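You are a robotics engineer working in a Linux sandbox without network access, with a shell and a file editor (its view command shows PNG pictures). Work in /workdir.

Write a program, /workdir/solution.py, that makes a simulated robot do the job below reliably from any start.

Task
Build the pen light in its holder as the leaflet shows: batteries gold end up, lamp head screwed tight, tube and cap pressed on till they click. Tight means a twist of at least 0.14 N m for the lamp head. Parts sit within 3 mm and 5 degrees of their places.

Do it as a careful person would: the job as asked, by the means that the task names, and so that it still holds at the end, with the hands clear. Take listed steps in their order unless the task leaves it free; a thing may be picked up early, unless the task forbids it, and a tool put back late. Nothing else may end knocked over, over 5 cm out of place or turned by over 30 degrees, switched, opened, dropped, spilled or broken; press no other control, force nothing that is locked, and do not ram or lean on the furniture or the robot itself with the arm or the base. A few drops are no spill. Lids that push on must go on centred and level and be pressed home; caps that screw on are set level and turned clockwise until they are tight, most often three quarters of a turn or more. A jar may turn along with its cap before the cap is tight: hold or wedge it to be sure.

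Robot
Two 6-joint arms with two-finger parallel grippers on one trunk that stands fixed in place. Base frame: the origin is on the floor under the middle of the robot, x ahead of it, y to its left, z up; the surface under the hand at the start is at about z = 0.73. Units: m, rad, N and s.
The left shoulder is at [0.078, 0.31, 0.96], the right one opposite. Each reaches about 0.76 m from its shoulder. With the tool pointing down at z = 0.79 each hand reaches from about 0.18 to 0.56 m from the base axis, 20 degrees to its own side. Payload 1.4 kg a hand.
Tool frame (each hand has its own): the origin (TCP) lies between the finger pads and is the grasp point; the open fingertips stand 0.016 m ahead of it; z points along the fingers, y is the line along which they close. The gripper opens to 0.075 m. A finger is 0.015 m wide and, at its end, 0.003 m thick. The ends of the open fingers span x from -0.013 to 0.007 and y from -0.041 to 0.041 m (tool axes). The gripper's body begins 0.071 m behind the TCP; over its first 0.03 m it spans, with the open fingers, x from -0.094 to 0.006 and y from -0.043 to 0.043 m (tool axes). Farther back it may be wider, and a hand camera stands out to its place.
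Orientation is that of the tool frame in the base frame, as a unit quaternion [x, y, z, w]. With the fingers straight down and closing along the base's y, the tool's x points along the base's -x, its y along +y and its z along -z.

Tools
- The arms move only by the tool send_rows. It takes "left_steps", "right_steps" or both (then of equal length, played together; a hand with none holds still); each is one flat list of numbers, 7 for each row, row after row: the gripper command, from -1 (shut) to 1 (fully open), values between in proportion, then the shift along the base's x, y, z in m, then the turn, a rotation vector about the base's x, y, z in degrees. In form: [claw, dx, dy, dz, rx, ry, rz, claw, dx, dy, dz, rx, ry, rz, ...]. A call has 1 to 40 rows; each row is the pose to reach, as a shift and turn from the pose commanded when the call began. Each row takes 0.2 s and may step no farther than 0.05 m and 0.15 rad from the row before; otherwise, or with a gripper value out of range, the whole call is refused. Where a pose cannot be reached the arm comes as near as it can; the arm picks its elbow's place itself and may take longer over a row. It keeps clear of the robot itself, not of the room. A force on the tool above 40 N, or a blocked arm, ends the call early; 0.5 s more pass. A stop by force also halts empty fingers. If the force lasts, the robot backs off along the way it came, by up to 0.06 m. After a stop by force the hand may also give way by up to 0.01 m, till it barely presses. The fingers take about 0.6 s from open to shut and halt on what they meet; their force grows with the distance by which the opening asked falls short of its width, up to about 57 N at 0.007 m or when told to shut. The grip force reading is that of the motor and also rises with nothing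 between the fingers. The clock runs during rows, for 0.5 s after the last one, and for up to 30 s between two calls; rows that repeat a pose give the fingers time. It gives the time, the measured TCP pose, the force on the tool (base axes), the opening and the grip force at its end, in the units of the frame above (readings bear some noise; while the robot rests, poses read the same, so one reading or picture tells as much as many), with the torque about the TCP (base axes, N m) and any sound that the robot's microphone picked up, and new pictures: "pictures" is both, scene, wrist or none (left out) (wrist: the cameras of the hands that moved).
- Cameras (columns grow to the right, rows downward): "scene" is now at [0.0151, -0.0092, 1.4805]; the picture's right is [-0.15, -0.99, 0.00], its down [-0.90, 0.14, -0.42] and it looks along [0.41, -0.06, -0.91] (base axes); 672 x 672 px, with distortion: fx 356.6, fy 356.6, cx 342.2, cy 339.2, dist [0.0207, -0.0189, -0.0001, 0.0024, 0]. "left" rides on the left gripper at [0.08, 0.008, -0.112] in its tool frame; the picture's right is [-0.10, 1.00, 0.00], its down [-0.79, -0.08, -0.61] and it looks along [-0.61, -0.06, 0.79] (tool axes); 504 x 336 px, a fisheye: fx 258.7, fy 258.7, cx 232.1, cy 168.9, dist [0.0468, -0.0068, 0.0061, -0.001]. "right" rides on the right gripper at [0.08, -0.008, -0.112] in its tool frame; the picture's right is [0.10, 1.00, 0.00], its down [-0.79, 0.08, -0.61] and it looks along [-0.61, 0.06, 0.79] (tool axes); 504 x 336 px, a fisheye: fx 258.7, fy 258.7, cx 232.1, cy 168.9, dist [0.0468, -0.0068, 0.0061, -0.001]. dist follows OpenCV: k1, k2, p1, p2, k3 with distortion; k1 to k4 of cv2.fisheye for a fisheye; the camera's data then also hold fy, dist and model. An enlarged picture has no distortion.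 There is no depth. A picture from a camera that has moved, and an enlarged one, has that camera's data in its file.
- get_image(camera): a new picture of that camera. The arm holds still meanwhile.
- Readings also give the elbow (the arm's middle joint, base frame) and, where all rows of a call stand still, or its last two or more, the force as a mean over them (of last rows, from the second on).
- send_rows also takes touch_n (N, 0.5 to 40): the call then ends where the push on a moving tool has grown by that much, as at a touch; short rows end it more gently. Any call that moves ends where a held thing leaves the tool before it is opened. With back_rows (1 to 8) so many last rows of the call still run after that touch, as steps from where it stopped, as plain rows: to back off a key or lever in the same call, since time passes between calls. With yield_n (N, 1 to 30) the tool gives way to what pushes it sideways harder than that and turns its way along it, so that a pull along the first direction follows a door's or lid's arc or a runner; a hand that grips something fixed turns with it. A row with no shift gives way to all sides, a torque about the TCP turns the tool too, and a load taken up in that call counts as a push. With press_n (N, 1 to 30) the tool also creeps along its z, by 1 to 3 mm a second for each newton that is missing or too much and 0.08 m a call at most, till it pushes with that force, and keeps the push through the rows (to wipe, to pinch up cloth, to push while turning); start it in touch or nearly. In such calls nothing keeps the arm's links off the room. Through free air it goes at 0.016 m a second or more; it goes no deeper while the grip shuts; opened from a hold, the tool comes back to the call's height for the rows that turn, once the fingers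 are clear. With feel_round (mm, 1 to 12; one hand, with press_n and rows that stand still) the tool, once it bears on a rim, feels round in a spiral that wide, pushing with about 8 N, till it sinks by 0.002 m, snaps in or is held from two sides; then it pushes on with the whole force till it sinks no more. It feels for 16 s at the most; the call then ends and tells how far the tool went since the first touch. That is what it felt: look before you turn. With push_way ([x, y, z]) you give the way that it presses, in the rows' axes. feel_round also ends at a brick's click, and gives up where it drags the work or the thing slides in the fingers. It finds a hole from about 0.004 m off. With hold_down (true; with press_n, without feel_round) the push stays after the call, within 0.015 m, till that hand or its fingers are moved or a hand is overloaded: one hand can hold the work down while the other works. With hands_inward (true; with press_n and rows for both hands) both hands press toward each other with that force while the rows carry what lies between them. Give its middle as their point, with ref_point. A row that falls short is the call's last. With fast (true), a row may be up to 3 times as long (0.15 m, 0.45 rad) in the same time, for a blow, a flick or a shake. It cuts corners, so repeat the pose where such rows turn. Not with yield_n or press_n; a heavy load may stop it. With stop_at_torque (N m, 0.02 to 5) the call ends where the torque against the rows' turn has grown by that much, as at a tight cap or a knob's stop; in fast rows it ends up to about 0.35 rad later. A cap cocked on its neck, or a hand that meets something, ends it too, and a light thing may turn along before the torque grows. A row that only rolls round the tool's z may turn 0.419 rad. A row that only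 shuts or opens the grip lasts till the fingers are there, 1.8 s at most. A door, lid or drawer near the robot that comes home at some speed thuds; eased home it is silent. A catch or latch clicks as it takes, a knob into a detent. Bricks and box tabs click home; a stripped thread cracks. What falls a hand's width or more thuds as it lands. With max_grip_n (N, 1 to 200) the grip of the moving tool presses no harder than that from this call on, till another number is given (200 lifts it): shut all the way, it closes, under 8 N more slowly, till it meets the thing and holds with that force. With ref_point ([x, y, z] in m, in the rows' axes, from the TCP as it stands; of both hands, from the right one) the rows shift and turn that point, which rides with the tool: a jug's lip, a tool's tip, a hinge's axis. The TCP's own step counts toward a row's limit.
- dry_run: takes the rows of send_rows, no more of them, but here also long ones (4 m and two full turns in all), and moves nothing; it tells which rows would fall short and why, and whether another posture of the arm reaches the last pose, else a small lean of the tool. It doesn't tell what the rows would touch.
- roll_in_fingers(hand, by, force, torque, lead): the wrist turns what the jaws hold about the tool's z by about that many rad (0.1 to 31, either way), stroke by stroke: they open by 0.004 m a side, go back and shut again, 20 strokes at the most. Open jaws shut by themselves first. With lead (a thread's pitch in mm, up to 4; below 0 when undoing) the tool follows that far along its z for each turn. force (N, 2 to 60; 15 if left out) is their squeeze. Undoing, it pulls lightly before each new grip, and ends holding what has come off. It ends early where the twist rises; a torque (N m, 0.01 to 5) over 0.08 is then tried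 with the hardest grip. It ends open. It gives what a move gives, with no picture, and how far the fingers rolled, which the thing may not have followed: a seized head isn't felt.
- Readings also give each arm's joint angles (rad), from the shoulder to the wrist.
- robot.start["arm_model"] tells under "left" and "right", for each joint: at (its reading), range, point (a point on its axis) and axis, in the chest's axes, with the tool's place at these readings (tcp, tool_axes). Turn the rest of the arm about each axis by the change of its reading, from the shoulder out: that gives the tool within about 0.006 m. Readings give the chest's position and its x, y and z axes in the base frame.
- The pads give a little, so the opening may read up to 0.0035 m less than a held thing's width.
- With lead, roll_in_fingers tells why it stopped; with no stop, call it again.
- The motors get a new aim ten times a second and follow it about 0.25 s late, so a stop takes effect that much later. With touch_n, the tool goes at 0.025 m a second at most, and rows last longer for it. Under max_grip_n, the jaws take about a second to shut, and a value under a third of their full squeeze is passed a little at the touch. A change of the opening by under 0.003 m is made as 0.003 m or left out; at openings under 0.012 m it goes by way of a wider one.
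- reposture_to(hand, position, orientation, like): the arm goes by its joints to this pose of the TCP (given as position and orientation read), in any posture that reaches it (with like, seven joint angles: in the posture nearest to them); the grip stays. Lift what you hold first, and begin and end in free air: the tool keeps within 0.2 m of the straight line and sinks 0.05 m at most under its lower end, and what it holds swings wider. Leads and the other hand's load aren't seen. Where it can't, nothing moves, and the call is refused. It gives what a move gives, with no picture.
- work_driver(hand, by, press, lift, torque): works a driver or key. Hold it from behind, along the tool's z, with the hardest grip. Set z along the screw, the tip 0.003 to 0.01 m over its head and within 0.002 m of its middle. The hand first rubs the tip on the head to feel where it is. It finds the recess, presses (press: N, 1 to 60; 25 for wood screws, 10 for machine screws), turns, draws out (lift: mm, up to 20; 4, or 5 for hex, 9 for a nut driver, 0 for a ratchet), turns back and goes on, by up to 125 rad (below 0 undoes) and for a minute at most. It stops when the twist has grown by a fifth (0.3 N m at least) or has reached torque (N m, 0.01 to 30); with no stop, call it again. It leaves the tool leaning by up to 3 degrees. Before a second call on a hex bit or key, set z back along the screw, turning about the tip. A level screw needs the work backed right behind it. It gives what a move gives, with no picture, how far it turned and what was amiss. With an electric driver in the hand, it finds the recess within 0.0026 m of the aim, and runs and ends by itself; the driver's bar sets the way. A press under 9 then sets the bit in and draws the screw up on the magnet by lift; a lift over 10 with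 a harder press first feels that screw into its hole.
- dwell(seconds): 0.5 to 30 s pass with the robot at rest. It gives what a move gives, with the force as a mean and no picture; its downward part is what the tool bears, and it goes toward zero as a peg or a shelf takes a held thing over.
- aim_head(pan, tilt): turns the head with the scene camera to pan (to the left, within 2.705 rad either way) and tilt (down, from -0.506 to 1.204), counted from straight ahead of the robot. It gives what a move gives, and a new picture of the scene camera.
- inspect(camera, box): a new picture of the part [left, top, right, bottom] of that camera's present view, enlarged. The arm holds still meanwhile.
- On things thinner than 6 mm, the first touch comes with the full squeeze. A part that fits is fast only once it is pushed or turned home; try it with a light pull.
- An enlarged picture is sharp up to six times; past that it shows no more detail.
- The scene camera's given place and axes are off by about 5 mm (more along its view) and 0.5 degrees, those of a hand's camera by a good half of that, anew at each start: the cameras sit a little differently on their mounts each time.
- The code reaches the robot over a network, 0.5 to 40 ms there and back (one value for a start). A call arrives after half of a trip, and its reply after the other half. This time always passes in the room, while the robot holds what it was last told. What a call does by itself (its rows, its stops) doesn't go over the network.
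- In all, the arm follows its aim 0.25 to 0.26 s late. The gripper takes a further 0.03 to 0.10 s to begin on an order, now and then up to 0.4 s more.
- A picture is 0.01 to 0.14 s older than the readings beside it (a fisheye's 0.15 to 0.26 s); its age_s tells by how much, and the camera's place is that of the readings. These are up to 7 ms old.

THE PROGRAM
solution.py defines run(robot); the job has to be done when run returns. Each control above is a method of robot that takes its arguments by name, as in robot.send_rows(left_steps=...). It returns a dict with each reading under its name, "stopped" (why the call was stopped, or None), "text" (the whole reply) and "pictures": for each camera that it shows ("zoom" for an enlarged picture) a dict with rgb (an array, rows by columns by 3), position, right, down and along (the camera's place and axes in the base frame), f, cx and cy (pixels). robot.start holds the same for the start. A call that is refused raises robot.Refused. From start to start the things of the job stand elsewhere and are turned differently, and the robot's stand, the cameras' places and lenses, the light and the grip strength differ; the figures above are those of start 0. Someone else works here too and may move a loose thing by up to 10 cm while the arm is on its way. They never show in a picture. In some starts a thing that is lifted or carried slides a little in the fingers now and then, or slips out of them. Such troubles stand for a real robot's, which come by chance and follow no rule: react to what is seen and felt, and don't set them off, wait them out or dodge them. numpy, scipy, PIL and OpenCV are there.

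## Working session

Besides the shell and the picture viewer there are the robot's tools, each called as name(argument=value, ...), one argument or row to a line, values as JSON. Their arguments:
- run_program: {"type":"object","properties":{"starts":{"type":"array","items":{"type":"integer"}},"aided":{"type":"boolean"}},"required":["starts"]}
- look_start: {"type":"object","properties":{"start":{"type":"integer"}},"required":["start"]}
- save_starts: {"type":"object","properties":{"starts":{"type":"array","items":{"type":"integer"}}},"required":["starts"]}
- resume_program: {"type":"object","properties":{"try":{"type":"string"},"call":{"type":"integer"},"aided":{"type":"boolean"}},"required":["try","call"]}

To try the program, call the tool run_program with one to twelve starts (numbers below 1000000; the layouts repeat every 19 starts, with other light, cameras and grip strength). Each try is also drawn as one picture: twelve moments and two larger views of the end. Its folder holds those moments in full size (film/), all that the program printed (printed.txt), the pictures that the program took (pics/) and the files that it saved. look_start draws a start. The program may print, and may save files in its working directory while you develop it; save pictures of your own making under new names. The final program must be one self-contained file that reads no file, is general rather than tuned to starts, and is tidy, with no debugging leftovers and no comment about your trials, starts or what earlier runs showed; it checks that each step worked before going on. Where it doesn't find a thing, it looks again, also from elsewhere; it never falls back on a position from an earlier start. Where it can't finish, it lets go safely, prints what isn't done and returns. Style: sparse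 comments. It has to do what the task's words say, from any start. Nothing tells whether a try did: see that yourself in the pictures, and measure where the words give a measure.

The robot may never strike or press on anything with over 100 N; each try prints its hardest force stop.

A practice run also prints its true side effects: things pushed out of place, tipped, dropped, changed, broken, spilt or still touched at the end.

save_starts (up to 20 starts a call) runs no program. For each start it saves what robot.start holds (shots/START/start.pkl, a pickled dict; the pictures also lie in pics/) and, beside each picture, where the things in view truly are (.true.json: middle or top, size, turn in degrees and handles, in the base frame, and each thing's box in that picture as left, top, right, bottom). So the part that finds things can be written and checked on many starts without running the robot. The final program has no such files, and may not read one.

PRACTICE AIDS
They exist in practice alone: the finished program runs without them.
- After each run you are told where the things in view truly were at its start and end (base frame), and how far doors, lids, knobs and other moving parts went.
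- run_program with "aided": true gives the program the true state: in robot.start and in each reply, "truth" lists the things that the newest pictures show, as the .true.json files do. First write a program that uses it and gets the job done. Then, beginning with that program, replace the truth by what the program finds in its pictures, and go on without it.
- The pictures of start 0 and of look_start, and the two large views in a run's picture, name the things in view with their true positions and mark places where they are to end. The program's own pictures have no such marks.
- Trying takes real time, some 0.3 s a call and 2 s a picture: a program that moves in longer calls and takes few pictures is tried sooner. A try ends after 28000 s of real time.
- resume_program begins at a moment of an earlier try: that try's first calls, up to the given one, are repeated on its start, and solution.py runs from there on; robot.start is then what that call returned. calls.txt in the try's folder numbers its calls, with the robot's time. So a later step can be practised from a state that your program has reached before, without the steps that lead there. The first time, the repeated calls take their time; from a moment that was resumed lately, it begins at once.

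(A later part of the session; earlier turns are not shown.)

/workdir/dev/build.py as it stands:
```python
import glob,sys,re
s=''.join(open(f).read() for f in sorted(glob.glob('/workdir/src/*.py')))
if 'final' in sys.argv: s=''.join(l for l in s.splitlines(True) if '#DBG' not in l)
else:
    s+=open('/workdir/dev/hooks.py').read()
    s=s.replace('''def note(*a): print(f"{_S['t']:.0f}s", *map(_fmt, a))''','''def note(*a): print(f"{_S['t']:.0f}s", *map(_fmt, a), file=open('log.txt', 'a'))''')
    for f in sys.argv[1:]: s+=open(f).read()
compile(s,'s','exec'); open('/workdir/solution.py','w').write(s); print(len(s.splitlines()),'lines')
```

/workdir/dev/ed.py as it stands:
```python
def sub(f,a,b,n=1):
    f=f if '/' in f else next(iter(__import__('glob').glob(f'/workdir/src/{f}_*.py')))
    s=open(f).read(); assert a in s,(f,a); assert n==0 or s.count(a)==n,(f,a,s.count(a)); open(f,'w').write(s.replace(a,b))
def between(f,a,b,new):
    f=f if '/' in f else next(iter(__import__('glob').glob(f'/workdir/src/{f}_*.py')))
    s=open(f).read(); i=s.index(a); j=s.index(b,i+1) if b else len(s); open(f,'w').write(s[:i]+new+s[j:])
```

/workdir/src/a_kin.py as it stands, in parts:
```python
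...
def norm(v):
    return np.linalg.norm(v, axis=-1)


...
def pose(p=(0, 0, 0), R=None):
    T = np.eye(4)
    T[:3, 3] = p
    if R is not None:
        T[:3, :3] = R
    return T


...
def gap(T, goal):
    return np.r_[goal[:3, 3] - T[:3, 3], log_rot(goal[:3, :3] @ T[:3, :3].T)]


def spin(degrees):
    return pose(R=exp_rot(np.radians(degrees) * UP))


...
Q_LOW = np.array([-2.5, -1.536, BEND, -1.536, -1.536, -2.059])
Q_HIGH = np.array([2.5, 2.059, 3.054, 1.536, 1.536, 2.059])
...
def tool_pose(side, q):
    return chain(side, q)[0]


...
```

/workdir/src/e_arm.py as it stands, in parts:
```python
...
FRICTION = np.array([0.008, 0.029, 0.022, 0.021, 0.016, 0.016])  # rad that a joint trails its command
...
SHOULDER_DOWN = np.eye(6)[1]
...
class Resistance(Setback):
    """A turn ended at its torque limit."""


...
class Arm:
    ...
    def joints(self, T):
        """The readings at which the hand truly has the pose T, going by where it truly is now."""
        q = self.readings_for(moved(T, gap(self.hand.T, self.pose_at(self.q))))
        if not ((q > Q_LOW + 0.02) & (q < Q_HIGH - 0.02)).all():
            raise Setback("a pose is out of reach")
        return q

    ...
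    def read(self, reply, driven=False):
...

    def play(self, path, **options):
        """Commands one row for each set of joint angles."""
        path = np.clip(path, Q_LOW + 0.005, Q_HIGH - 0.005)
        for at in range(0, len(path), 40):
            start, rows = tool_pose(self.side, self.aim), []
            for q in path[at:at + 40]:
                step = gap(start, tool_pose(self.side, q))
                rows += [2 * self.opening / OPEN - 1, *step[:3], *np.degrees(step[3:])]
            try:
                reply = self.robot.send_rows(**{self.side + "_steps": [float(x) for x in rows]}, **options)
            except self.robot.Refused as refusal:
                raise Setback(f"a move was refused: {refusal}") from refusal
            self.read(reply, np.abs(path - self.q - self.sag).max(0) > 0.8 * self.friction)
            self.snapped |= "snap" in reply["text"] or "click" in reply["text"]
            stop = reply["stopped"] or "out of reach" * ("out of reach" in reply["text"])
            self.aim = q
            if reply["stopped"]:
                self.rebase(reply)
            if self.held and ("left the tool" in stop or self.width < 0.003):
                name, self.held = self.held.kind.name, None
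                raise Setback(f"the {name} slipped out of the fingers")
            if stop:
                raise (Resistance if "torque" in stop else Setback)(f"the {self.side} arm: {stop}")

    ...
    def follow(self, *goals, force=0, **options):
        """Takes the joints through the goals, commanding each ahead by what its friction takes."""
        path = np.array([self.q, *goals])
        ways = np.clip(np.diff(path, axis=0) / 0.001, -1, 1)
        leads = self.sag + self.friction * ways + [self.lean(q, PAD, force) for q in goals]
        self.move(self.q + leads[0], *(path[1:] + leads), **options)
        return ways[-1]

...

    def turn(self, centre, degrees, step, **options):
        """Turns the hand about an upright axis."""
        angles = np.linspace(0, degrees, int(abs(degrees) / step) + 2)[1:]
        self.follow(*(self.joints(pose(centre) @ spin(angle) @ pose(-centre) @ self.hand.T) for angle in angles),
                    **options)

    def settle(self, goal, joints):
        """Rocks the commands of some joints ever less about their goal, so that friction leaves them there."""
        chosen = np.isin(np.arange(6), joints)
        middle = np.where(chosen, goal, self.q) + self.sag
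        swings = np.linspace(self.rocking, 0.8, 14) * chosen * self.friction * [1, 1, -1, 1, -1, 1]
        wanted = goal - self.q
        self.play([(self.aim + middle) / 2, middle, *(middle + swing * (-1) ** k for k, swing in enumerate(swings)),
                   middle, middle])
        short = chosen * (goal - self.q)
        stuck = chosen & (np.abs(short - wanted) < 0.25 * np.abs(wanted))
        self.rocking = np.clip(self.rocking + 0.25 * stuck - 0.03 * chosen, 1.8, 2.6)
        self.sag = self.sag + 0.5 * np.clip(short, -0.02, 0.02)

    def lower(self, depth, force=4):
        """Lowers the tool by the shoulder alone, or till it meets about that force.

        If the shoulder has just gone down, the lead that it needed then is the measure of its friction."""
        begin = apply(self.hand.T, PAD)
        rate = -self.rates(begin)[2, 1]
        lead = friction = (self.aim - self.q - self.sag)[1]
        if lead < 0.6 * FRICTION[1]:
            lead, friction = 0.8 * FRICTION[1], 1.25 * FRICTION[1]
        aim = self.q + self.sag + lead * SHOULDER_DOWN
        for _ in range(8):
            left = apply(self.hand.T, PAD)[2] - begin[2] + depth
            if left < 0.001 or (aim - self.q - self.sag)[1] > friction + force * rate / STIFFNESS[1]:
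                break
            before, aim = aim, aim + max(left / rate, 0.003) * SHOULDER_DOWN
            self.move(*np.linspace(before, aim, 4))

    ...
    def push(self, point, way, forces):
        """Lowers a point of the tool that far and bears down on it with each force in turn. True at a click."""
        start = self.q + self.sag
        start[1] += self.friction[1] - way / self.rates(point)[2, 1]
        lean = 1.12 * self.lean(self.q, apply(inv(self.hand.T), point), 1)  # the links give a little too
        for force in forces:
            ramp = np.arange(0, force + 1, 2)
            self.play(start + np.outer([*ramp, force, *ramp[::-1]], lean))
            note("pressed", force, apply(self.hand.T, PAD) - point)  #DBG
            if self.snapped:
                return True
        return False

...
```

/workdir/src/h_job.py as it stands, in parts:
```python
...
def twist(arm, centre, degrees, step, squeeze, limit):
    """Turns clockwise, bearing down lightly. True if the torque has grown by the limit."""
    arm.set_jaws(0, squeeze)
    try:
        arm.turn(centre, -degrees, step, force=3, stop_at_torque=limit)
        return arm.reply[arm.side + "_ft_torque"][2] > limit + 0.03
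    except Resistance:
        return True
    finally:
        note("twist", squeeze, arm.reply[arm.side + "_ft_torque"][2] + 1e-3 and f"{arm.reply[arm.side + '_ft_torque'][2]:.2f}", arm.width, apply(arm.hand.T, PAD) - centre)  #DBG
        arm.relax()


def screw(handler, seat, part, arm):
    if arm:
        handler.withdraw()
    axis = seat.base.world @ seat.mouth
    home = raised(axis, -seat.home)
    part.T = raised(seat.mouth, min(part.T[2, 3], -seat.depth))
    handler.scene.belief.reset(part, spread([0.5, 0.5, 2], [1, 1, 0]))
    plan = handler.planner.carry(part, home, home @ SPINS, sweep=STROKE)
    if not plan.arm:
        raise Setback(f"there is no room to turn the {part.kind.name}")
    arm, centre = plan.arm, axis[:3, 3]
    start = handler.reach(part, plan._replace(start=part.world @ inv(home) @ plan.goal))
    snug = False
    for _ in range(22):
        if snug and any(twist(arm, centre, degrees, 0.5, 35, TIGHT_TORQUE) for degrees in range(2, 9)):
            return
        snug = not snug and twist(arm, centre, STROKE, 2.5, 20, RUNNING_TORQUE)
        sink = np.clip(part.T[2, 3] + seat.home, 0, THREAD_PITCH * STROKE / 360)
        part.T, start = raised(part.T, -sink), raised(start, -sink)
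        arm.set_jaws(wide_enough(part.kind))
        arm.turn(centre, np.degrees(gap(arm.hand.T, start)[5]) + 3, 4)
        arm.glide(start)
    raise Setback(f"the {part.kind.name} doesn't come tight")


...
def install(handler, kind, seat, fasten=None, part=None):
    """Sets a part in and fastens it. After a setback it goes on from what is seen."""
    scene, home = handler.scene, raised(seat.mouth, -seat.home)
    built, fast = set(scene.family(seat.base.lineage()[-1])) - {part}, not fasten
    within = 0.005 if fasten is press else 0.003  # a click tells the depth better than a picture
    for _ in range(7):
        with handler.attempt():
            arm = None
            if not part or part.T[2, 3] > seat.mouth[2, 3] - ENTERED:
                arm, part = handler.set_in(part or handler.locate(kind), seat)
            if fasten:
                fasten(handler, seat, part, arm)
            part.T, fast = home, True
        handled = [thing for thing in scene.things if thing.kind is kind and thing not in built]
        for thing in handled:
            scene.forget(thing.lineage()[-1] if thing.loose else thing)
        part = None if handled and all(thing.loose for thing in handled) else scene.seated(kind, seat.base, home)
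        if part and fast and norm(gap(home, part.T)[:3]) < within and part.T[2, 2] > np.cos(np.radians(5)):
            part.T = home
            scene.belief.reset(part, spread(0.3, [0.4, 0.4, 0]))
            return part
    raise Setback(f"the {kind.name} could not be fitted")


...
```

```bash
cd /workdir && cat > tmp/e.py <<'EOF'
exec(open('dev/ed.py').read())
sub('e','"""A turn ended at its torque limit."""','"""A turn or a push was stopped by what it works against."""')
sub('e','''                raise (Resistance if "torque" in stop else Setback)(f"the {self.side} arm: {stop}")''',
'''                resisted = "torque" in stop or "blocked" in stop
                raise (Resistance if resisted else Setback)(f"the {self.side} arm: {stop}")''')
between('e','    def turn(self','    def settle','''    def turn(self, T, centre, angles, **options):
        """Takes the hand through the pose T turned by each angle about an upright axis."""
        self.follow(*(self.joints(pose(centre) @ spin(angle) @ pose(-centre) @ T) for angle in angles), **options)

''')
sub('e','''            self.play(start + np.outer([*ramp, force, *ramp[::-1]], lean))
''','''            with suppress(Resistance):
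                self.play(start + np.outer([*ramp, force, *ramp[::-1]], lean))
''')
sub('h','''        arm.turn(centre, -degrees, step, force=3, stop_at_torque=limit)
''','''        angles = np.linspace(0, -degrees, int(degrees / step) + 2)[1:]
        arm.turn(arm.hand.T, centre, angles, force=3, stop_at_torque=limit)
''')
sub('h','''        arm.turn(centre, np.degrees(gap(arm.hand.T, start)[5]) + 3, 4)
''','''        arm.turn(start, centre, np.linspace(np.degrees(gap(start, arm.hand.T)[5]), 3, 22)[1:])
''')
sub('h','''    within = 0.005 if fasten is press else 0.003  # a click tells the depth better than a picture
''','''    within = 0.003 if fasten is screw else 0.005
''')
EOF
python3 tmp/e.py && grep -n "def turn" -A5 src/e_arm.py && python3 dev/build.py && grep -l "slipped" runs/*/log.txt | head -20
```

```text
225:    def turn(self, T, centre, angles, **options):
226-        """Takes the hand through the pose T turned by each angle about an upright axis."""
227-        self.follow(*(self.joints(pose(centre) @ spin(angle) @ pose(-centre) @ T) for angle in angles), **options)
228-
229-    def settle(self, goal, joints):
230-        """Rocks the commands of some joints ever less about their goal, so that friction leaves them there."""
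1842 lines
runs/029_start4/log.txt
runs/029_start6/log.txt
runs/037_start5/log.txt
runs/049_start8/log.txt
runs/051_start11/log.txt
runs/051_start8/log.txt
```

run_program(
  starts=[15,12,17,18,19,22],
  aided=true,
)

```text
start 15: the program ran to its end; ended at 1556 s after 691 calls; force stops 0; side effects: none; picture: runs/055_start15/film.png
truly, at the start (base frame, m): slim battery middle [0.509, 0.19, 0.757], turned -53.0 degrees; slim battery middle [0.534, 0.158, 0.757], turned -53.0 degrees; slim battery middle [0.558, 0.126, 0.757], turned -53.0 degrees; pink liner middle [0.722, -0.109, 0.78], turned 36.0 degrees; lamp head middle [0.546, 0.312, 0.748], turned -45.0 degrees; clear tube middle [0.437, 0.012, 0.747], turned -30.0 degrees; end cap middle [0.623, -0.121, 0.739], turned 118.0 degrees; battery block middle [0.534, 0.158, 0.739], turned -53.0 degrees; blue liner middle [0.59, -0.23, 0.79], turned -90.0 degrees; pen light grip middle [0.635, 0.0, 0.777], turned -90.0 degrees; small parcel middle [0.675, -0.48, 0.76], turned 7.0 degrees
truly, at the end (base frame, m): slim battery middle [0.642, 0.0, 0.803], turned -55.0 degrees; slim battery middle [0.63, 0.007, 0.803], turned -58.0 degrees; slim battery middle [0.632, -0.007, 0.803], turned -28.0 degrees; pink liner middle [0.634, 0.001, 0.89], turned 67.0 degrees; lamp head middle [0.635, 0.0, 0.827], turned -69.0 degrees; clear tube middle [0.635, 0.0, 0.889], turned 158.0 degrees; end cap middle [0.635, 0.0, 0.942], turned 55.0 degrees; blue liner middle [0.59, -0.23, 0.79], turned -90.0 degrees; battery block middle [0.531, 0.158, 0.739], turned -53.0 degrees; small parcel middle [0.655, 0.47, 0.76], turned -6.0 degrees
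The pen light is built.

start 12: the program ran to its end; ended at 1808 s after 849 calls; force stops 0; side effects: none; picture: runs/055_start12/film.png
truly, at the start (base frame, m): slim battery middle [0.496, 0.13, 0.757], turned -86.0 degrees; slim battery middle [0.499, 0.09, 0.757], turned -86.0 degrees; slim battery middle [0.501, 0.05, 0.757], turned -86.0 degrees; pink liner middle [0.569, -0.167, 0.78], turned 65.0 degrees; lamp head middle [0.37, 0.162, 0.748], turned -135.0 degrees; clear tube middle [0.661, 0.148, 0.747], turned -105.0 degrees; end cap middle [0.436, 0.086, 0.739], turned 87.0 degrees; battery block middle [0.499, 0.09, 0.739], turned -86.0 degrees; pen light grip middle [0.535, -0.05, 0.777], turned -90.0 degrees; blue liner middle [0.49, -0.28, 0.79], turned -90.0 degrees; small parcel middle [0.555, 0.42, 0.76], turned -6.0 degrees; peg block middle [0.535, -0.28, 0.744], turned -90.0 degrees
truly, at the end (base frame, m): slim battery middle [0.543, -0.048, 0.803], turned -55.0 degrees; pink liner middle [0.534, -0.049, 0.89], turned 91.0 degrees; lamp head middle [0.535, -0.05, 0.827], turned -164.0 degrees; clear tube middle [0.535, -0.05, 0.889], turned 121.0 degrees; end cap middle [0.535, -0.05, 0.942], turned 93.0 degrees; blue liner middle [0.49, -0.28, 0.79], turned -90.0 degrees; small parcel middle [0.555, 0.42, 0.76], turned -6.0 degrees; peg block middle [0.535, -0.28, 0.744], turned -90.0 degrees; small parcel middle [0.575, -0.53, 0.76], turned 7.0 degrees; battery block middle [0.498, 0.089, 0.739], turned -87.0 degrees
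Looking again: the fingers don't get round the lamp head.
The pen light is built.

start 17: the program ran to its end; ended at 707 s after 380 calls; force stops 0; side effects: none; picture: runs/055_start17/film.png
truly, at the start (base frame, m): slim battery middle [0.467, 0.238, 0.757], turned -102.0 degrees; slim battery middle [0.458, 0.199, 0.757], turned -102.0 degrees; slim battery middle [0.45, 0.16, 0.757], turned -102.0 degrees; pink liner middle [0.582, -0.117, 0.78], turned 46.0 degrees; lamp head middle [0.54, 0.268, 0.748], turned 71.0 degrees; clear tube middle [0.67, 0.167, 0.747], turned -103.0 degrees; end cap middle [0.509, -0.102, 0.739], turned -46.0 degrees; battery block middle [0.458, 0.199, 0.739], turned -102.0 degrees; blue liner middle [0.49, -0.23, 0.79], turned -90.0 degrees; small parcel middle [0.575, -0.48, 0.76], turned 7.0 degrees; peg block middle [0.535, -0.23, 0.744], turned -90.0 degrees; pen light grip middle [0.535, 0.0, 0.777], turned -90.0 degrees; small parcel middle [0.555, 0.47, 0.76], turned -6.0 degrees
truly, at the end (base frame, m): slim battery middle [0.53, -0.007, 0.803], turned -117.0 degrees; slim battery middle [0.529, 0.006, 0.803], turned -120.0 degrees; slim battery middle [0.542, 0.0, 0.803], turned -113.0 degrees; pink liner middle [0.582, -0.117, 0.78], turned 46.0 degrees; lamp head middle [0.317, 0.085, 0.748], turned 38.0 degrees; clear tube middle [0.67, 0.167, 0.747], turned -103.0 degrees; end cap middle [0.509, -0.102, 0.739], turned -46.0 degrees; blue liner middle [0.49, -0.23, 0.79], turned -90.0 degrees; battery block middle [0.458, 0.198, 0.739], turned -102.0 degrees; small parcel middle [0.575, -0.48, 0.76], turned 7.0 degrees; small parcel middle [0.555, 0.47, 0.76], turned -6.0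 degrees; peg block middle [0.535, -0.23, 0.744], turned -90.0 degrees
Looking again: a move was refused: row 4 steps farther than a row can; nothing moved.
Looking again: a move was refused: row 4 steps farther than a row can; nothing moved.
Looking again: a move was refused: row 4 steps farther than a row can; nothing moved.
Looking again: a move was refused: row 4 steps farther than a row can; nothing moved.
Looking again: a move was refused: row 4 steps farther than a row can; nothing moved.
Looking again: a move was refused: row 4 steps farther than a row can; nothing moved.
Looking again: a move was refused: row 4 steps farther than a row can; nothing moved.
Stopped: the lamp head could not be fitted. Not fitted: lamp head, clear tube, pink liner, end cap.

start 18: the program ran to its end; ended at 1777 s after 828 calls; force stops 0; side effects: none; picture: runs/055_start18/film.png
truly, at the start (base frame, m): slim battery middle [0.348, 0.08, 0.757], turned -71.0 degrees; slim battery middle [0.361, 0.042, 0.757], turned -71.0 degrees; slim battery middle [0.375, 0.004, 0.757], turned -71.0 degrees; pink liner middle [0.719, -0.12, 0.78], turned 133.0 degrees; lamp head middle [0.51, -0.145, 0.748], turned 163.0 degrees; clear tube middle [0.625, -0.122, 0.747], turned -86.0 degrees; end cap middle [0.542, 0.119, 0.739], turned 43.0 degrees; battery block middle [0.361, 0.042, 0.739], turned -71.0 degrees; pen light grip middle [0.535, 0.0, 0.777], turned -90.0 degrees; blue liner middle [0.49, -0.23, 0.79], turned -90.0 degrees; small parcel middle [0.575, -0.48, 0.76], turned 7.0 degrees; peg block middle [0.535, -0.23, 0.744], turned -90.0 degrees
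truly, at the end (base frame, m): slim battery middle [0.543, 0.0, 0.803], turned -69.0 degrees; slim battery middle [0.531, 0.008, 0.803], turned -56.0 degrees; slim battery middle [0.53, -0.006, 0.803], turned -99.0 degrees; pink liner middle [0.534, 0.001, 0.89], turned 159.0 degrees; lamp head middle [0.535, 0.0, 0.827], turned -166.0 degrees; clear tube middle [0.535, 0.0, 0.889], turned 132.0 degrees; end cap middle [0.535, 0.0, 0.942], turned 29.0 degrees; blue liner middle [0.49, -0.23, 0.79], turned -90.0 degrees; small parcel middle [0.555, 0.47, 0.76], turned -6.0 degrees; small parcel middle [0.575, -0.48, 0.76], turned 7.0 degrees; peg block middle [0.535, -0.23, 0.744], turned -90.0 degrees; battery block middle [0.363, 0.04, 0.739], turned -71.0 degrees
Looking again: the fingers don't get round the lamp head.
The pen light is built.

start 19: the program ran to its end; ended at 1435 s after 675 calls; force stops 0; side effects: none; picture: runs/055_start19/film.png
truly, at the start (base frame, m): slim battery middle [0.447, 0.026, 0.757], turned -97.0 degrees; slim battery middle [0.443, -0.014, 0.757], turned -97.0 degrees; slim battery middle [0.438, -0.054, 0.757], turned -97.0 degrees; pink liner middle [0.33, -0.195, 0.78], turned -147.0 degrees; lamp head middle [0.513, 0.167, 0.748], turned -172.0 degrees; clear tube middle [0.607, 0.007, 0.747], turned 142.0 degrees; end cap middle [0.674, -0.224, 0.739], turned -150.0 degrees; battery block middle [0.443, -0.014, 0.739], turned -97.0 degrees; blue liner middle [0.49, -0.38, 0.79], turned -90.0 degrees; pen light grip middle [0.535, -0.15, 0.777], turned -90.0 degrees; peg block middle [0.535, -0.38, 0.744], turned -90.0 degrees; small parcel middle [0.555, 0.32, 0.76], turned -6.0 degrees
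truly, at the end (base frame, m): slim battery middle [0.543, -0.15, 0.803], turned -86.0 degrees; slim battery middle [0.531, -0.158, 0.803], turned -127.0 degrees; slim battery middle [0.53, -0.143, 0.803], turned -131.0 degrees; pink liner middle [0.536, -0.15, 0.89], turned 156.0 degrees; lamp head middle [0.535, -0.15, 0.827], turned 164.0 degrees; clear tube middle [0.535, -0.15, 0.889], turned 129.0 degrees; end cap middle [0.535, -0.15, 0.942], turned -154.0 degrees; blue liner middle [0.49, -0.38, 0.79], turned -90.0 degrees; peg block middle [0.535, -0.38, 0.744], turned -90.0 degrees; small parcel middle [0.555, 0.32, 0.76], turned -6.0 degrees; pen light grip middle [0.535, -0.15, 0.777], turned -91.0 degrees; small parcel middle [0.575, -0.63, 0.76], turned 7.0 degrees
Looking again: a move was refused: row 4 steps farther than a row can; nothing moved.
The pen light is built.

start 22: the program ran to its end; ended at 1765 s after 814 calls; force stops 0; side effects: none; picture: runs/055_start22/film.png
truly, at the start (base frame, m): slim battery middle [0.572, 0.236, 0.757], turned -89.0 degrees; slim battery middle [0.573, 0.196, 0.757], turned -89.0 degrees; slim battery middle [0.573, 0.156, 0.757], turned -89.0 degrees; pink liner middle [0.479, -0.014, 0.78], turned -27.0 degrees; lamp head middle [0.503, 0.329, 0.748], turned 38.0 degrees; clear tube middle [0.657, 0.064, 0.747], turned -73.0 degrees; end cap middle [0.474, 0.166, 0.739], turned -147.0 degrees; blue liner middle [0.54, -0.23, 0.79], turned -90.0 degrees; battery block middle [0.573, 0.196, 0.739], turned -89.0 degrees; small parcel middle [0.625, -0.48, 0.76], turned 7.0 degrees; peg block middle [0.585, -0.23, 0.744], turned -90.0 degrees; small parcel middle [0.605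, 0.47, 0.76], turned -6.0 degrees
truly, at the end (base frame, m): slim battery middle [0.594, 0.0, 0.803], turned -107.0 degrees; slim battery middle [0.581, 0.006, 0.803], turned -108.0 degrees; slim battery middle [0.582, -0.007, 0.803], turned -94.0 degrees; pink liner middle [0.586, 0.0, 0.89], turned -6.0 degrees; lamp head middle [0.585, 0.0, 0.827], turned 5.0 degrees; clear tube middle [0.585, 0.0, 0.889], turned 86.0 degrees; end cap middle [0.585, 0.0, 0.942], turned -167.0 degrees; blue liner middle [0.54, -0.23, 0.79], turned -90.0 degrees; small parcel middle [0.605, 0.47, 0.76], turned -6.0 degrees; battery block middle [0.569, 0.193, 0.739], turned -91.0 degrees; small parcel middle [0.625, -0.48, 0.76], turned 7.0 degrees; peg block middle [0.585, -0.23, 0.744], turned -90.0 degrees
The pen light is built.
```

```bash
cd /workdir; dev/s 055 | grep -v " bat .*: m[0-9]* w[0-9.]* m[0-9]* d[0-9.]* d[0-9.()]* g[^ ]* $" | cut -c1-330
```

```text
055_start12 
  296s head R 0.0 36: m2 w36.9 m13 d5.7 <the fingers don't get round the lamp head.> ok[0.1 -0.1 -6.0] f0.08 tw15:0.29>0.24 0.28 0.31 0.56 ok[0.1 -0.1 -12.0] 
  819s tube L 6.3 -52 L 0.7 124: m1 w33.5 
  894s tube R 0.0 72: m4 w32.9 m9 d6.5 ok[-0.5 -0.0 24.8] 
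  1004s cap R 0.2 48: m3 w38.7 m5 d7.6 ok[-0.3 0.1 100.7] H125.1 H124.9  t180 m1 w38.7 !v91l !v92r !v93s NOT[0.0 0.0 101.0] 
  1198s tube - L 0.5 -96: m2 w33.2 
  1263s tube L 0.0 76: m3 w33.2 m7 d6.4 ok[-0.2 0.1 24.7] 
  1355s cap L 0.2 48: m2 w38.4 !v112l m7 d6.8 ok[-0.3 0.3 102.1] H126.4 H126.3  t0 m2 w38.7 !v128l !v129r !v130s NOT[0.0 0.0 101.0] F14 ok[-0.0 -0.1 24.0] 
  1597s liner R 0.8 44: m4 w27.3 m11 d7.3 d75.8 ok[-0.5 0.3 6.5] 
  1700s cap R 0.2 48: m2 w38.7 m8 d8.2 F14 ok[-0.0 -0.1 100.7] <The pen light is built.> 1807s
055_start15 
  108s bat L 0.0 44: m1 w9.2 m9 d0.8 m9 d5.1 d23.2(20.5) g1/.98/.04 
  346s head L 0.0 48: m1 w37.0 m5 d6.0 f0.08 tw15:0.33>0.25 0.30 0.31 0.63 ok[-0.1 -0.2 -11.9] 
  805s tube L 0.0 80: m1 w33.0 m5 d6.3 ok[-0.7 0.5 22.8] 
  890s cap R 8.4 56 R 4.0 48: m1 w38.5 
  960s cap L 3.4 52: m3 w39.0 m8 d-1.4 m8 d8.0 ok[-0.2 -0.2 102.2] H126.5 H126.3  t0 m2 w39.0 !v90l !v91r !v92s NOT[0.0 0.0 101.0] F18 ok[-0.4 0.3 23.9] 
  1248s liner R 2.4 68: m6 w27.5 m9 d11.2 d68.4 ok[-0.7 0.8 6.9] 
  1352s cap - R 6.7 -132: m1 w38.7 
  1438s cap R 0.0 88: m5 w38.7 m7 d7.1 F18 ok[-0.1 -0.0 100.8] <The pen light is built.> 1554s
055_start17 
  317s head L 0.0 36: m2 w36.8 <a move was refused: row 4 steps farther than a row can; nothing moved.> 
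  401s head L 0.0 36: <a move was refused: row 4 steps farther than a row can; nothing moved.> 
  430s head L 0.0 36: <a move was refused: row 4 steps farther than a row can; nothing moved.> 
  452s head L 0.0 36: <a move was refused: row 4 steps farther than a row can; nothing moved.> 
  474s head L 0.0 36: m9 w36.8 <a move was refused: row 4 steps farther than a row can; nothing moved.> 
  553s head L 0.0 36: m5 w36.8 <a move was refused: row 4 steps farther than a row can; nothing moved.> 
  630s head L 0.0 36: m5 w36.8 <a move was refused: row 4 steps farther than a row can; nothing moved.> <Stopped: the lamp head could not be fitted. Not fitted: lamp head, clear tube, pink liner,> 707s
055_start18 
  291s head L 0.0 48: m2 w37.0 m5 d5.7 <the fingers don't get round the lamp head.> ok[0.1 -0.2 -5.7] f0.07 tw15:0.10>0.17 0.23 0.27 0.32 0.28 0.89 ok[0.1 -0.1 -11.9] 
  804s tube R 2.6 -60: m2 w32.9 m9 d4.9 ok[0.2 -0.1 24.8] 
  915s cap L 0.2 48: m2 w38.9 !v70l m8 d-0.5 m8 d8.4 ok[-0.6 0.3 100.9] H125.5 H125.2  t180 m1 w38.9 !v90l !v91r !v92s NOT[0.0 0.0 101.0] 
  1134s tube - R 0.5 -96: m5 w32.6 
  1220s tube R 0.0 72: m3 w32.9 m7 d6.4 ok[-0.0 -0.4 24.7] 
  1307s cap R 0.2 48: m3 w38.9 m8 d8.3 ok[-0.7 0.2 102.4] H126.7 H126.6  t0 m2 w38.9 !v126l !v127r !v128s NOT[0.0 0.0 101.0] F10 ok[0.1 -0.2 24.0] 
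  1558s liner R 1.5 52: m5 w27.8 m4 d8.1(6.0) d70.5 ok[-0.1 0.5 8.2] 
  1644s cap R 0.2 48: m1 w38.9 m3 d-0.3 m7 d7.6 F22 ok[-0.4 0.1 100.9] <The pen light is built.> 1776s
055_start19 
  193s bat L 0.0 56: m2 w9.5 m10 d11.8 g.94/.98/.98 
  288s head L 0.0 48: m3 w37.2 m6 d5.8 f0.09 tw15:0.24>0.24 0.27 0.31 0.29 0.59 ok[-0.0 -0.2 -11.9] 
  744s tube L 4.4 88 R 0.8 132: m4 w33.1 
  848s tube L 0.0 76: m4 w33.1 m8 d5.5 ok[-0.3 0.1 22.0] 
  946s cap R 0.2 48: m2 w38.4 m12 d7.1 ok[0.1 0.0 102.2] H126.8 H126.4  t0 m3 w38.4 !v85l !v86r !v87s NOT[0.0 0.0 101.0] <a move was refused: row 4 steps farther than a row can; nothing moved.> ok[-0.4 0.0 24.7] F10 ok[-0.3 0.4 23.9] 
  1233s liner R 0.1 32: m4 w27.4 m7 d7.1 d72.0 ok[0.9 -0.1 7.6] 
  1318s cap R 0.1 20: m3 w38.4 m8 d3.1 F14 ok[-0.2 -0.1 100.9] <The pen light is built.> 1434s
055_start22 
  311s head L 0.0 36: m1 w37.1 m5 d5.9 f0.10 tw15:0.28>0.09 0.28 0.33 ok[0.1 -0.2 -12.0] 
  763s tube L 6.0 76 L 2.0 132: m2 w32.4 
  854s tube R 0.0 76: m2 w32.8 m7 d5.6 ok[-0.5 -0.2 24.9] 
  943s cap R 0.2 48: m1 w38.5 m5 d0.1 m8 d3.2 ok[-0.4 0.1 100.7] H125.1 H124.9  t180 m2 w38.5 !v88l !v89r !v90s NOT[0.0 0.0 101.0] 
  1167s tube - R 0.5 -96: m2 w32.8 
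  1233s tube R 1.6 80: m4 w32.8 m7 d6.3 ok[-0.3 0.3 24.8] 
  1333s cap L 0.2 48: m2 w38.5 m7 d5.1 ok[-0.5 -0.1 102.1] H126.3 H126.1  t0 m2 w38.5 !v124l !v125r !v126s NOT[0.0 0.0 101.0] F18 ok[-0.1 0.0 24.1] 
  1559s liner L 1.8 56: m4 w27.4 m7 d6.2 d66.7 ok[0.4 1.2 7.8] 
  1654s cap L 0.2 48: m2 w38.5 m5 d9.1 F18 ok[-0.2 0.0 100.7] <The pen light is built.> 1764s
```

```bash
cd /workdir && t=$(grep -m1 "refused" runs/055_start17/log.txt | head -1); grep -n -m2 -B12 "PRINT.*refused" runs/055_start17/log.txt | cut -c1-130 | head -14;  grep -n -m1 -B8 "PRINT.*refused" runs/055_start19/log.txt | cut -c1-130
```

```text
122-327s    v41 l head 0.84/122 [-1.8 1.7 -0.8] * 
123-330s    v42 l head 0.86/116 [-0.5 0.4 -0.3]  
124-330s   miss [-2.7 1.6] above 8.0mm lean 0.50
125-335s   miss [-0.0 0.5] above 6.3mm lean 0.60
126-338s grasp error [0.6 0.5 -0.1 -0.5 -0.5 -0.1]
127-341s width 36.8mm
128-343s    v43 l head 0.79/90 [-0.6 -0.0 0.2] * 
129-343s in hand [-0.3 -0.0 0.0 0.3 -1.2 -0.2]
130-351s vantage right 3.15 64.9mm 54
131-358s    v44 lr head 0.84/89 0.94/166 0.78/63 0.98/148 [-5.7 -3.5 1.3] * 
132-358s   miss [-4.1 -4.0] above 15.4mm lean 1.40
133-366s   miss [0.2 0.8] above 8.9mm lean 0.40
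134:366s PRINT Looking again: a move was refused: row 4 steps farther than a row can; nothing moved.
135-381s    v45 l head 0.81/90 [-0.3 0.2 0.1] * 
260-1154s GAUGE TRUE tube [535, -150, 890] y128 t0 cap [439, -240, 739] y-152 t0
261-1154s    v85 l tube 0.78/501 0.13/68 [1.6 -1.0 6.8] * REJECTED
262-1154s    v86 r tube 0.81/502 0.21/68 [1.1 -1.3 9.8] * REJECTED
263-1154s    v87 s tube 0.79/522 0.16/68 [1.3 -0.2 9.7]  REJECTED
264-1154s seated False [0.0 0.0 101.0] [0.0 0.0]
265-1169s    v88 l tube 0.73/408 [0.8 2.5 0.2] * 
266-1175s    v89 l tube 0.78/250 [1.0 0.6 -3.1] * 
267-1175s   miss [-0.1 1.3] above 10.3mm lean 0.90
268:1175s PRINT Looking again: a move was refused: row 4 steps farther than a row can; nothing moved.
```

```bash
cd /workdir && for s in 12 18; do grep -m1 -B9 "PRINT.*get round" runs/055_start$s/log.txt | cut -c1-130; done; grep -h "grasp error" runs/05[45]*/log.txt | awk '{gsub(/[][]/,""); print $6}' | sort -n | awk '{printf "%s ",$1}'
```

```text
380s   miss [-0.2 0.1] above 4.9mm lean 0.50
387s    v49 rl head 0.88/86 0.97/117 0.91/65 1.00/90 [-1.2 -0.3 -0.2]  
387s depth 5.7mm 5.9mm [-0.2 0.3 0.0] [0.4 0.0]
417s    v50 r head 0.93/164 [0.1 -1.4 -0.3]  
423s    v51 r head 0.82/119 [0.7 -2.2 2.2] * 
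423s   miss [-0.8 -1.6] above 2.1mm lean 1.10
431s   miss [-2.2 -0.4] above 11.7mm lean 0.40
435s   miss [-1.0 -0.2] above 12.9mm lean 0.20
438s grasp error [0.7 0.8 6.3 0.2 -0.6 -0.0]
438s PRINT Looking again: the fingers don't get round the lamp head.
345s   miss [-0.1 -0.3] above 9.8mm lean 0.20
351s    v46 lr head 0.80/90 0.97/107 0.88/69 0.96/92 [-1.0 0.9 0.2] * 
351s depth 5.7mm 5.4mm [-0.3 0.1 0.0] [0.2 0.2]
384s    v47 r head 0.95/169 [0.9 -2.3 0.2]  
389s    v48 r head 0.86/115 [-1.1 0.0 0.4] * 
389s   miss [-2.2 -1.2] above 1.1mm lean 0.80
398s   miss [-2.4 -0.5] above 14.1mm lean 0.50
402s   miss [-0.7 0.1] above 13.6mm lean 0.20
407s grasp error [0.8 1.0 6.3 0.3 -0.6 0.1]
407s PRINT Looking again: the fingers don't get round the lamp head.
-1.0 -1.0 -1.0 -1.0 -0.9 -0.9 -0.8 -0.8 -0.8 -0.8 -0.8 -0.7 -0.7 -0.6 -0.6 -0.6 -0.5 -0.5 -0.5 -0.5 -0.5 -0.5 -0.4 -0.4 -0.4 -0.4 -0.3 -0.3 -0.2 -0.2 -0.2 -0.1 -0.1 -0.1 -0.1 -0.1 -0.0 -0.0 -0.0 -0.0 -0.0 0.0 0.1 0.1 0.2 0.2 0.2 0.3 0.3 0.3 0.3 0.3 0.3 0.3 0.4 0.4 0.4 0.5 0.5 0.5 0.5 0.5 0.5 0.6 0.6 0.6 0.6 0.6 0.6 0.6 0.6 0.6 0.6 0.7 0.7 0.7 0.8 0.9 0.9 0.9 0.9 0.9 1.0 1.0 1.0 1.1 1.1 1.2 1.2 1.2 1.2 1.3 1.3 1.3 1.3 1.3 1.4 1.4 1.4 1.6 1.6 1.7 1.7 1.7 1.8 1.8 1.8 1.9 1.9 2.1 2.3 2.8 2.8 2.9 3.3 3.4 3.6 3.6 3.9 4.2 5.9 6.3 6.3 
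```

```bash
cd /workdir && cat > tmp/e.py <<'EOF'
exec(open('dev/ed.py').read())
sub('e','''    def play(self, path, **options):
        """Commands one row for each set of joint angles."""
        path = np.clip(path, Q_LOW + 0.005, Q_HIGH - 0.005)
''','''    def strides(self, start, end):
        step = gap(tool_pose(self.side, start), tool_pose(self.side, end))
        return np.linspace(start, end, int(max(norm(step[:3]) / 0.045, norm(step[3:]) / 0.14)) + 2)[1:]

    def play(self, path, **options):
        """Commands a row for each set of joint angles, or more where one would be too long."""
        path = np.clip([self.aim, *path], Q_LOW + 0.005, Q_HIGH - 0.005)
        path = np.concatenate([self.strides(*pair) for pair in zip(path, path[1:])])
''')
sub('e','''            lead, friction = 0.8 * FRICTION[1], 1.25 * FRICTION[1]
        aim = self.q + self.sag + lead * SHOULDER_DOWN
        for _ in range(8):''','''            lead, friction = 0.45 * FRICTION[1], 1.25 * FRICTION[1]
        aim = self.q + self.sag + lead * SHOULDER_DOWN
        for _ in range(11):''')
EOF
python3 tmp/e.py && python3 dev/build.py; dev/t 17 474 553 | cut -c1-420 | head
```

```text
1847 lines
474s try lamp head [321.8 77.1 747.8] -0:0.45/0.65 1:0.66/0.89 -1:0.51/0.51
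474s v55 s head 0.83/134 [0.5 -0.6 0.1] | found lamp head [322.4 76.5 747.8] 0 1 | PLAN lamp head left 0.0 36 [540, -10, 815] -
482s v56 l head 0.79/122 [-1.0 -0.4 0.0] * 
486s v57 l head 0.86/116 [-0.1 1.1 -0.1] | [-2.2 1.1] 6.5 0.80 | [0.4 -1.0] 4.1 0.40 | grasp error [0.7 -1.3 0.6 -0.3 -0.1 0.8] | width 36.8
497s v58 l head 0.72/88 [-0.1 0.0 0.0] * | in hand [-1.5 -0.0 0.3 0.4 -0.3 -0.3]
503s vantage right 3.15 63.0 54
510s v59 lr head 0.88/88 0.90/154 0.87/67 0.98/148 [0.3 0.2 0.6] | [-0.4 1.5] 25.1 0.70 | [-0.4 -0.9] 6.9 0.20 | PRINT Looking again: a move was refused: row 4 steps farther than a row can; nothing moved.
533s v60 l head 0.76/88 [-0.2 0.2 0.2] * | [-3.7 2.2] 8.5 0.70 | try lamp head [326.3 78.8 747.8] -0:0.20/0.56 1:0.64/0.89 -1:0.59/0.49
553s v61 s head 0.82/134 [-1.6 -1.0 0.1] | found lamp head [325.0 77.9 747.8] 0 1 | PLAN lamp head left 0.0 36 [540, -10, 815] -
```

run_program(
  starts=[17,8,11,23,24,25],
  aided=true,
)

```text
start 17: the program ran to its end; ended at 1415 s after 681 calls; force stops 0; side effects: none; picture: runs/056_start17/film.png
truly, at the start (base frame, m): slim battery middle [0.467, 0.238, 0.757], turned -102.0 degrees; slim battery middle [0.458, 0.199, 0.757], turned -102.0 degrees; slim battery middle [0.45, 0.16, 0.757], turned -102.0 degrees; pink liner middle [0.582, -0.117, 0.78], turned 46.0 degrees; lamp head middle [0.54, 0.268, 0.748], turned 71.0 degrees; clear tube middle [0.67, 0.167, 0.747], turned -103.0 degrees; end cap middle [0.509, -0.102, 0.739], turned -46.0 degrees; battery block middle [0.458, 0.199, 0.739], turned -102.0 degrees; blue liner middle [0.49, -0.23, 0.79], turned -90.0 degrees; small parcel middle [0.575, -0.48, 0.76], turned 7.0 degrees; peg block middle [0.535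, -0.23, 0.744], turned -90.0 degrees; pen light grip middle [0.535, 0.0, 0.777], turned -90.0 degrees; small parcel middle [0.555, 0.47, 0.76], turned -6.0 degrees
truly, at the end (base frame, m): slim battery middle [0.531, 0.007, 0.803], turned -127.0 degrees; slim battery middle [0.532, -0.008, 0.803], turned -117.0 degrees; slim battery middle [0.544, 0.0, 0.803], turned -111.0 degrees; pink liner middle [0.534, -0.001, 0.89], turned 58.0 degrees; lamp head middle [0.535, 0.0, 0.827], turned 41.0 degrees; clear tube middle [0.535, 0.0, 0.889], turned -154.0 degrees; end cap middle [0.535, 0.0, 0.942], turned -12.0 degrees; blue liner middle [0.49, -0.23, 0.79], turned -90.0 degrees; battery block middle [0.457, 0.199, 0.739], turned -103.0 degrees; small parcel middle [0.575, -0.48, 0.76], turned 7.0 degrees; small parcel middle [0.555, 0.47, 0.76], turned -6.0 degrees; peg block middle [0.535, -0.23, 0.744], turned -90.0 degrees
The pen light is built.

start 8: the program ran to its end; ended at 2452 s after 1116 calls; force stops 0; side effects: none; picture: runs/056_start8/film.png
truly, at the start (base frame, m): slim battery middle [0.399, 0.156, 0.757], turned -52.0 degrees; slim battery middle [0.423, 0.125, 0.757], turned -52.0 degrees; slim battery middle [0.448, 0.093, 0.757], turned -52.0 degrees; pink liner middle [0.685, -0.092, 0.78], turned 57.0 degrees; lamp head middle [0.623, -0.203, 0.748], turned 30.0 degrees; clear tube middle [0.483, -0.172, 0.747], turned 175.0 degrees; end cap middle [0.413, -0.019, 0.739], turned 171.0 degrees; battery block middle [0.423, 0.125, 0.739], turned -52.0 degrees; blue liner middle [0.49, -0.28, 0.79], turned -90.0 degrees; pen light grip middle [0.535, -0.05, 0.777], turned -90.0 degrees; peg block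 middle [0.535, -0.28, 0.744], turned -90.0 degrees; small parcel middle [0.555, 0.42, 0.76], turned -6.0 degrees
truly, at the end (base frame, m): slim battery middle [0.542, -0.05, 0.803], turned -96.0 degrees; slim battery middle [0.532, -0.042, 0.803], turned -58.0 degrees; slim battery middle [0.529, -0.056, 0.803], turned -73.0 degrees; pink liner middle [0.535, -0.051, 0.89], turned 88.0 degrees; lamp head middle [0.535, -0.05, 0.827], turned 54.0 degrees; clear tube middle [0.535, -0.05, 0.889], turned -68.0 degrees; end cap middle [0.535, -0.05, 0.942], turned -175.0 degrees; blue liner middle [0.49, -0.28, 0.79], turned -90.0 degrees; small parcel middle [0.555, 0.42, 0.76], turned -6.0 degrees; peg block middle [0.535, -0.28, 0.744], turned -90.0 degrees; battery block middle [0.422, 0.124, 0.739], turned -53.0 degrees; small parcel middle [0.575, -0.53, 0.76], turned 7.0 degrees
Looking again: the fingers don't get round the clear tube.
Looking again: the fingers don't get round the clear tube.
Looking again: the fingers don't get round the clear tube.
Looking again: the end cap slipped out of the fingers.
Looking again: the clear tube slipped out of the fingers.
The pen light is built.

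start 11: the program ran to its end; ended at 1905 s after 932 calls; force stops 0; side effects: none; picture: runs/056_start11/film.png
truly, at the start (base frame, m): slim battery middle [0.467, 0.094, 0.757], turned -84.0 degrees; slim battery middle [0.471, 0.054, 0.757], turned -84.0 degrees; slim battery middle [0.475, 0.014, 0.757], turned -84.0 degrees; pink liner middle [0.331, -0.199, 0.78], turned -33.0 degrees; lamp head middle [0.642, -0.092, 0.748], turned -157.0 degrees; clear tube middle [0.501, -0.072, 0.747], turned -72.0 degrees; end cap middle [0.432, -0.221, 0.739], turned 120.0 degrees; pen light grip middle [0.535, -0.15, 0.777], turned -90.0 degrees; small parcel middle [0.555, 0.32, 0.76], turned -6.0 degrees; blue liner middle [0.49, -0.38, 0.79], turned -90.0 degrees; battery block middle [0.471, 0.054, 0.739], turned -84.0 degrees; peg block middle [0.535, -0.38, 0.744], turned -90.0 degrees
truly, at the end (base frame, m): slim battery middle [0.543, -0.15, 0.803], turned -92.0 degrees; slim battery middle [0.532, -0.144, 0.803], turned -100.0 degrees; slim battery middle [0.53, -0.157, 0.803], turned -100.0 degrees; pink liner middle [0.536, -0.151, 0.921], turned 24.0 degrees; lamp head middle [0.535, -0.15, 0.827], turned -159.0 degrees; clear tube middle [0.535, -0.15, 0.889], turned 154.0 degrees; end cap middle [0.349, 0.184, 0.749], turned -120.0 degrees; blue liner middle [0.49, -0.38, 0.79], turned -90.0 degrees; peg block middle [0.535, -0.38, 0.744], turned -90.0 degrees; small parcel middle [0.555, 0.32, 0.76], turned -6.0 degrees; pen light grip middle [0.535, -0.15, 0.777], turned -90.0 degrees; small parcel middle [0.575, -0.63, 0.76], turned 7.0 degrees; battery block middle [0.471, 0.055, 0.739], turned -85.0 degrees
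Looking again: the lamp head is not where it was.
Looking again: the clear tube slipped out of the fingers.
Looking again: no pink liner is to be seen.
Looking again: no pink liner is to be seen.
Looking again: no pink liner is to be seen.
Looking again: no pink liner is to be seen.
Looking again: no pink liner is to be seen.
Looking again: no pink liner is to be seen.
Stopped: the pink liner could not be fitted. Not fitted: pink liner, end cap.

start 23: the program ran to its end; ended at 1738 s after 810 calls; force stops 0; side effects: none; picture: runs/056_start23/film.png
truly, at the start (base frame, m): slim battery middle [0.523, 0.167, 0.757], turned -111.0 degrees; slim battery middle [0.508, 0.129, 0.757], turned -111.0 degrees; slim battery middle [0.494, 0.092, 0.757], turned -111.0 degrees; pink liner middle [0.463, -0.112, 0.78], turned 161.0 degrees; lamp head middle [0.35, 0.032, 0.748], turned -29.0 degrees; clear tube middle [0.654, -0.235, 0.747], turned -174.0 degrees; end cap middle [0.365, -0.198, 0.739], turned -150.0 degrees; blue liner middle [0.49, -0.28, 0.79], turned -90.0 degrees; small parcel middle [0.575, -0.53, 0.76], turned 7.0 degrees; small parcel middle [0.555, 0.42, 0.76], turned -6.0 degrees; peg block middle [0.535, -0.28, 0.744], turned -90.0 degrees
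truly, at the end (base frame, m): slim battery middle [0.53, -0.056, 0.803], turned -154.0 degrees; slim battery middle [0.532, -0.044, 0.803], turned -124.0 degrees; slim battery middle [0.543, -0.049, 0.803], turned -109.0 degrees; pink liner middle [0.536, -0.05, 0.89], turned -173.0 degrees; lamp head middle [0.535, -0.05, 0.827], turned -22.0 degrees; clear tube middle [0.535, -0.05, 0.889], turned 93.0 degrees; end cap middle [0.535, -0.05, 0.942], turned -110.0 degrees; blue liner middle [0.49, -0.28, 0.79], turned -90.0 degrees; small parcel middle [0.555, 0.42, 0.76], turned -6.0 degrees; peg block middle [0.535, -0.28, 0.744], turned -90.0 degrees; small parcel middle [0.575, -0.53, 0.76], turned 7.0 degrees; battery block middle [0.509, 0.128, 0.739], turned -110.0 degrees
The pen light is built.

start 24: the program ran to its end; ended at 1327 s after 634 calls; force stops 0; side effects: none; picture: runs/056_start24/film.png
truly, at the start (base frame, m): slim battery middle [0.558, 0.211, 0.757], turned -98.0 degrees; slim battery middle [0.552, 0.171, 0.757], turned -98.0 degrees; slim battery middle [0.547, 0.132, 0.757], turned -98.0 degrees; pink liner middle [0.506, -0.054, 0.78], turned 3.0 degrees; lamp head middle [0.534, 0.05, 0.748], turned 77.0 degrees; clear tube middle [0.617, -0.145, 0.747], turned 94.0 degrees; end cap middle [0.469, -0.107, 0.739], turned 176.0 degrees; blue liner middle [0.54, -0.28, 0.79], turned -90.0 degrees; battery block middle [0.552, 0.171, 0.739], turned -98.0 degrees; peg block middle [0.585, -0.28, 0.744], turned -90.0 degrees; small parcel middle [0.625, -0.53, 0.76], turned 7.0 degrees
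truly, at the end (base frame, m): slim battery middle [0.593, -0.048, 0.803], turned -109.0 degrees; slim battery middle [0.581, -0.042, 0.803], turned -88.0 degrees; slim battery middle [0.58, -0.057, 0.803], turned -122.0 degrees; pink liner middle [0.585, -0.049, 0.89], turned 12.0 degrees; lamp head middle [0.585, -0.05, 0.827], turned 70.0 degrees; clear tube middle [0.585, -0.05, 0.889], turned -87.0 degrees; end cap middle [0.585, -0.05, 0.942], turned -175.0 degrees; blue liner middle [0.54, -0.28, 0.79], turned -90.0 degrees; small parcel middle [0.605, 0.42, 0.76], turned -6.0 degrees; peg block middle [0.585, -0.28, 0.744], turned -90.0 degrees; battery block middle [0.553, 0.171, 0.739], turned -99.0 degrees; small parcel middle [0.625, -0.53, 0.76], turned 7.0 degrees
The pen light is built.

start 25: the program ran to its end; ended at 1407 s after 675 calls; force stops 0; side effects: none; picture: runs/056_start25/film.png
truly, at the start (base frame, m): slim battery middle [0.445, 0.035, 0.757], turned -106.0 degrees; slim battery middle [0.433, -0.004, 0.757], turned -106.0 degrees; slim battery middle [0.422, -0.042, 0.757], turned -106.0 degrees; pink liner middle [0.637, -0.171, 0.78], turned -16.0 degrees; lamp head middle [0.532, 0.059, 0.748], turned 177.0 degrees; clear tube middle [0.33, -0.217, 0.747], turned -133.0 degrees; end cap middle [0.479, -0.166, 0.739], turned -155.0 degrees; blue liner middle [0.49, -0.33, 0.79], turned -90.0 degrees; battery block middle [0.433, -0.004, 0.739], turned -106.0 degrees; pen light grip middle [0.535, -0.1, 0.777], turned -90.0 degrees; small parcel middle [0.555, 0.37, 0.76], turned -6.0 degrees; peg block middle [0.535, -0.33, 0.744], turned -90.0 degrees
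truly, at the end (base frame, m): slim battery middle [0.531, -0.107, 0.803], turned -116.0 degrees; slim battery middle [0.53, -0.093, 0.803], turned -132.0 degrees; slim battery middle [0.543, -0.101, 0.803], turned -114.0 degrees; pink liner middle [0.536, -0.1, 0.89], turned -5.0 degrees; lamp head middle [0.535, -0.1, 0.827], turned 164.0 degrees; clear tube middle [0.535, -0.1, 0.889], turned -155.0 degrees; end cap middle [0.535, -0.1, 0.942], turned -172.0 degrees; blue liner middle [0.49, -0.33, 0.79], turned -90.0 degrees; peg block middle [0.535, -0.33, 0.744], turned -90.0 degrees; small parcel middle [0.555, 0.37, 0.76], turned -6.0 degrees; small parcel middle [0.575, -0.58, 0.76], turned 7.0 degrees; pen light grip middle [0.535, -0.1, 0.777], turned -90.0 degrees
The pen light is built.
```

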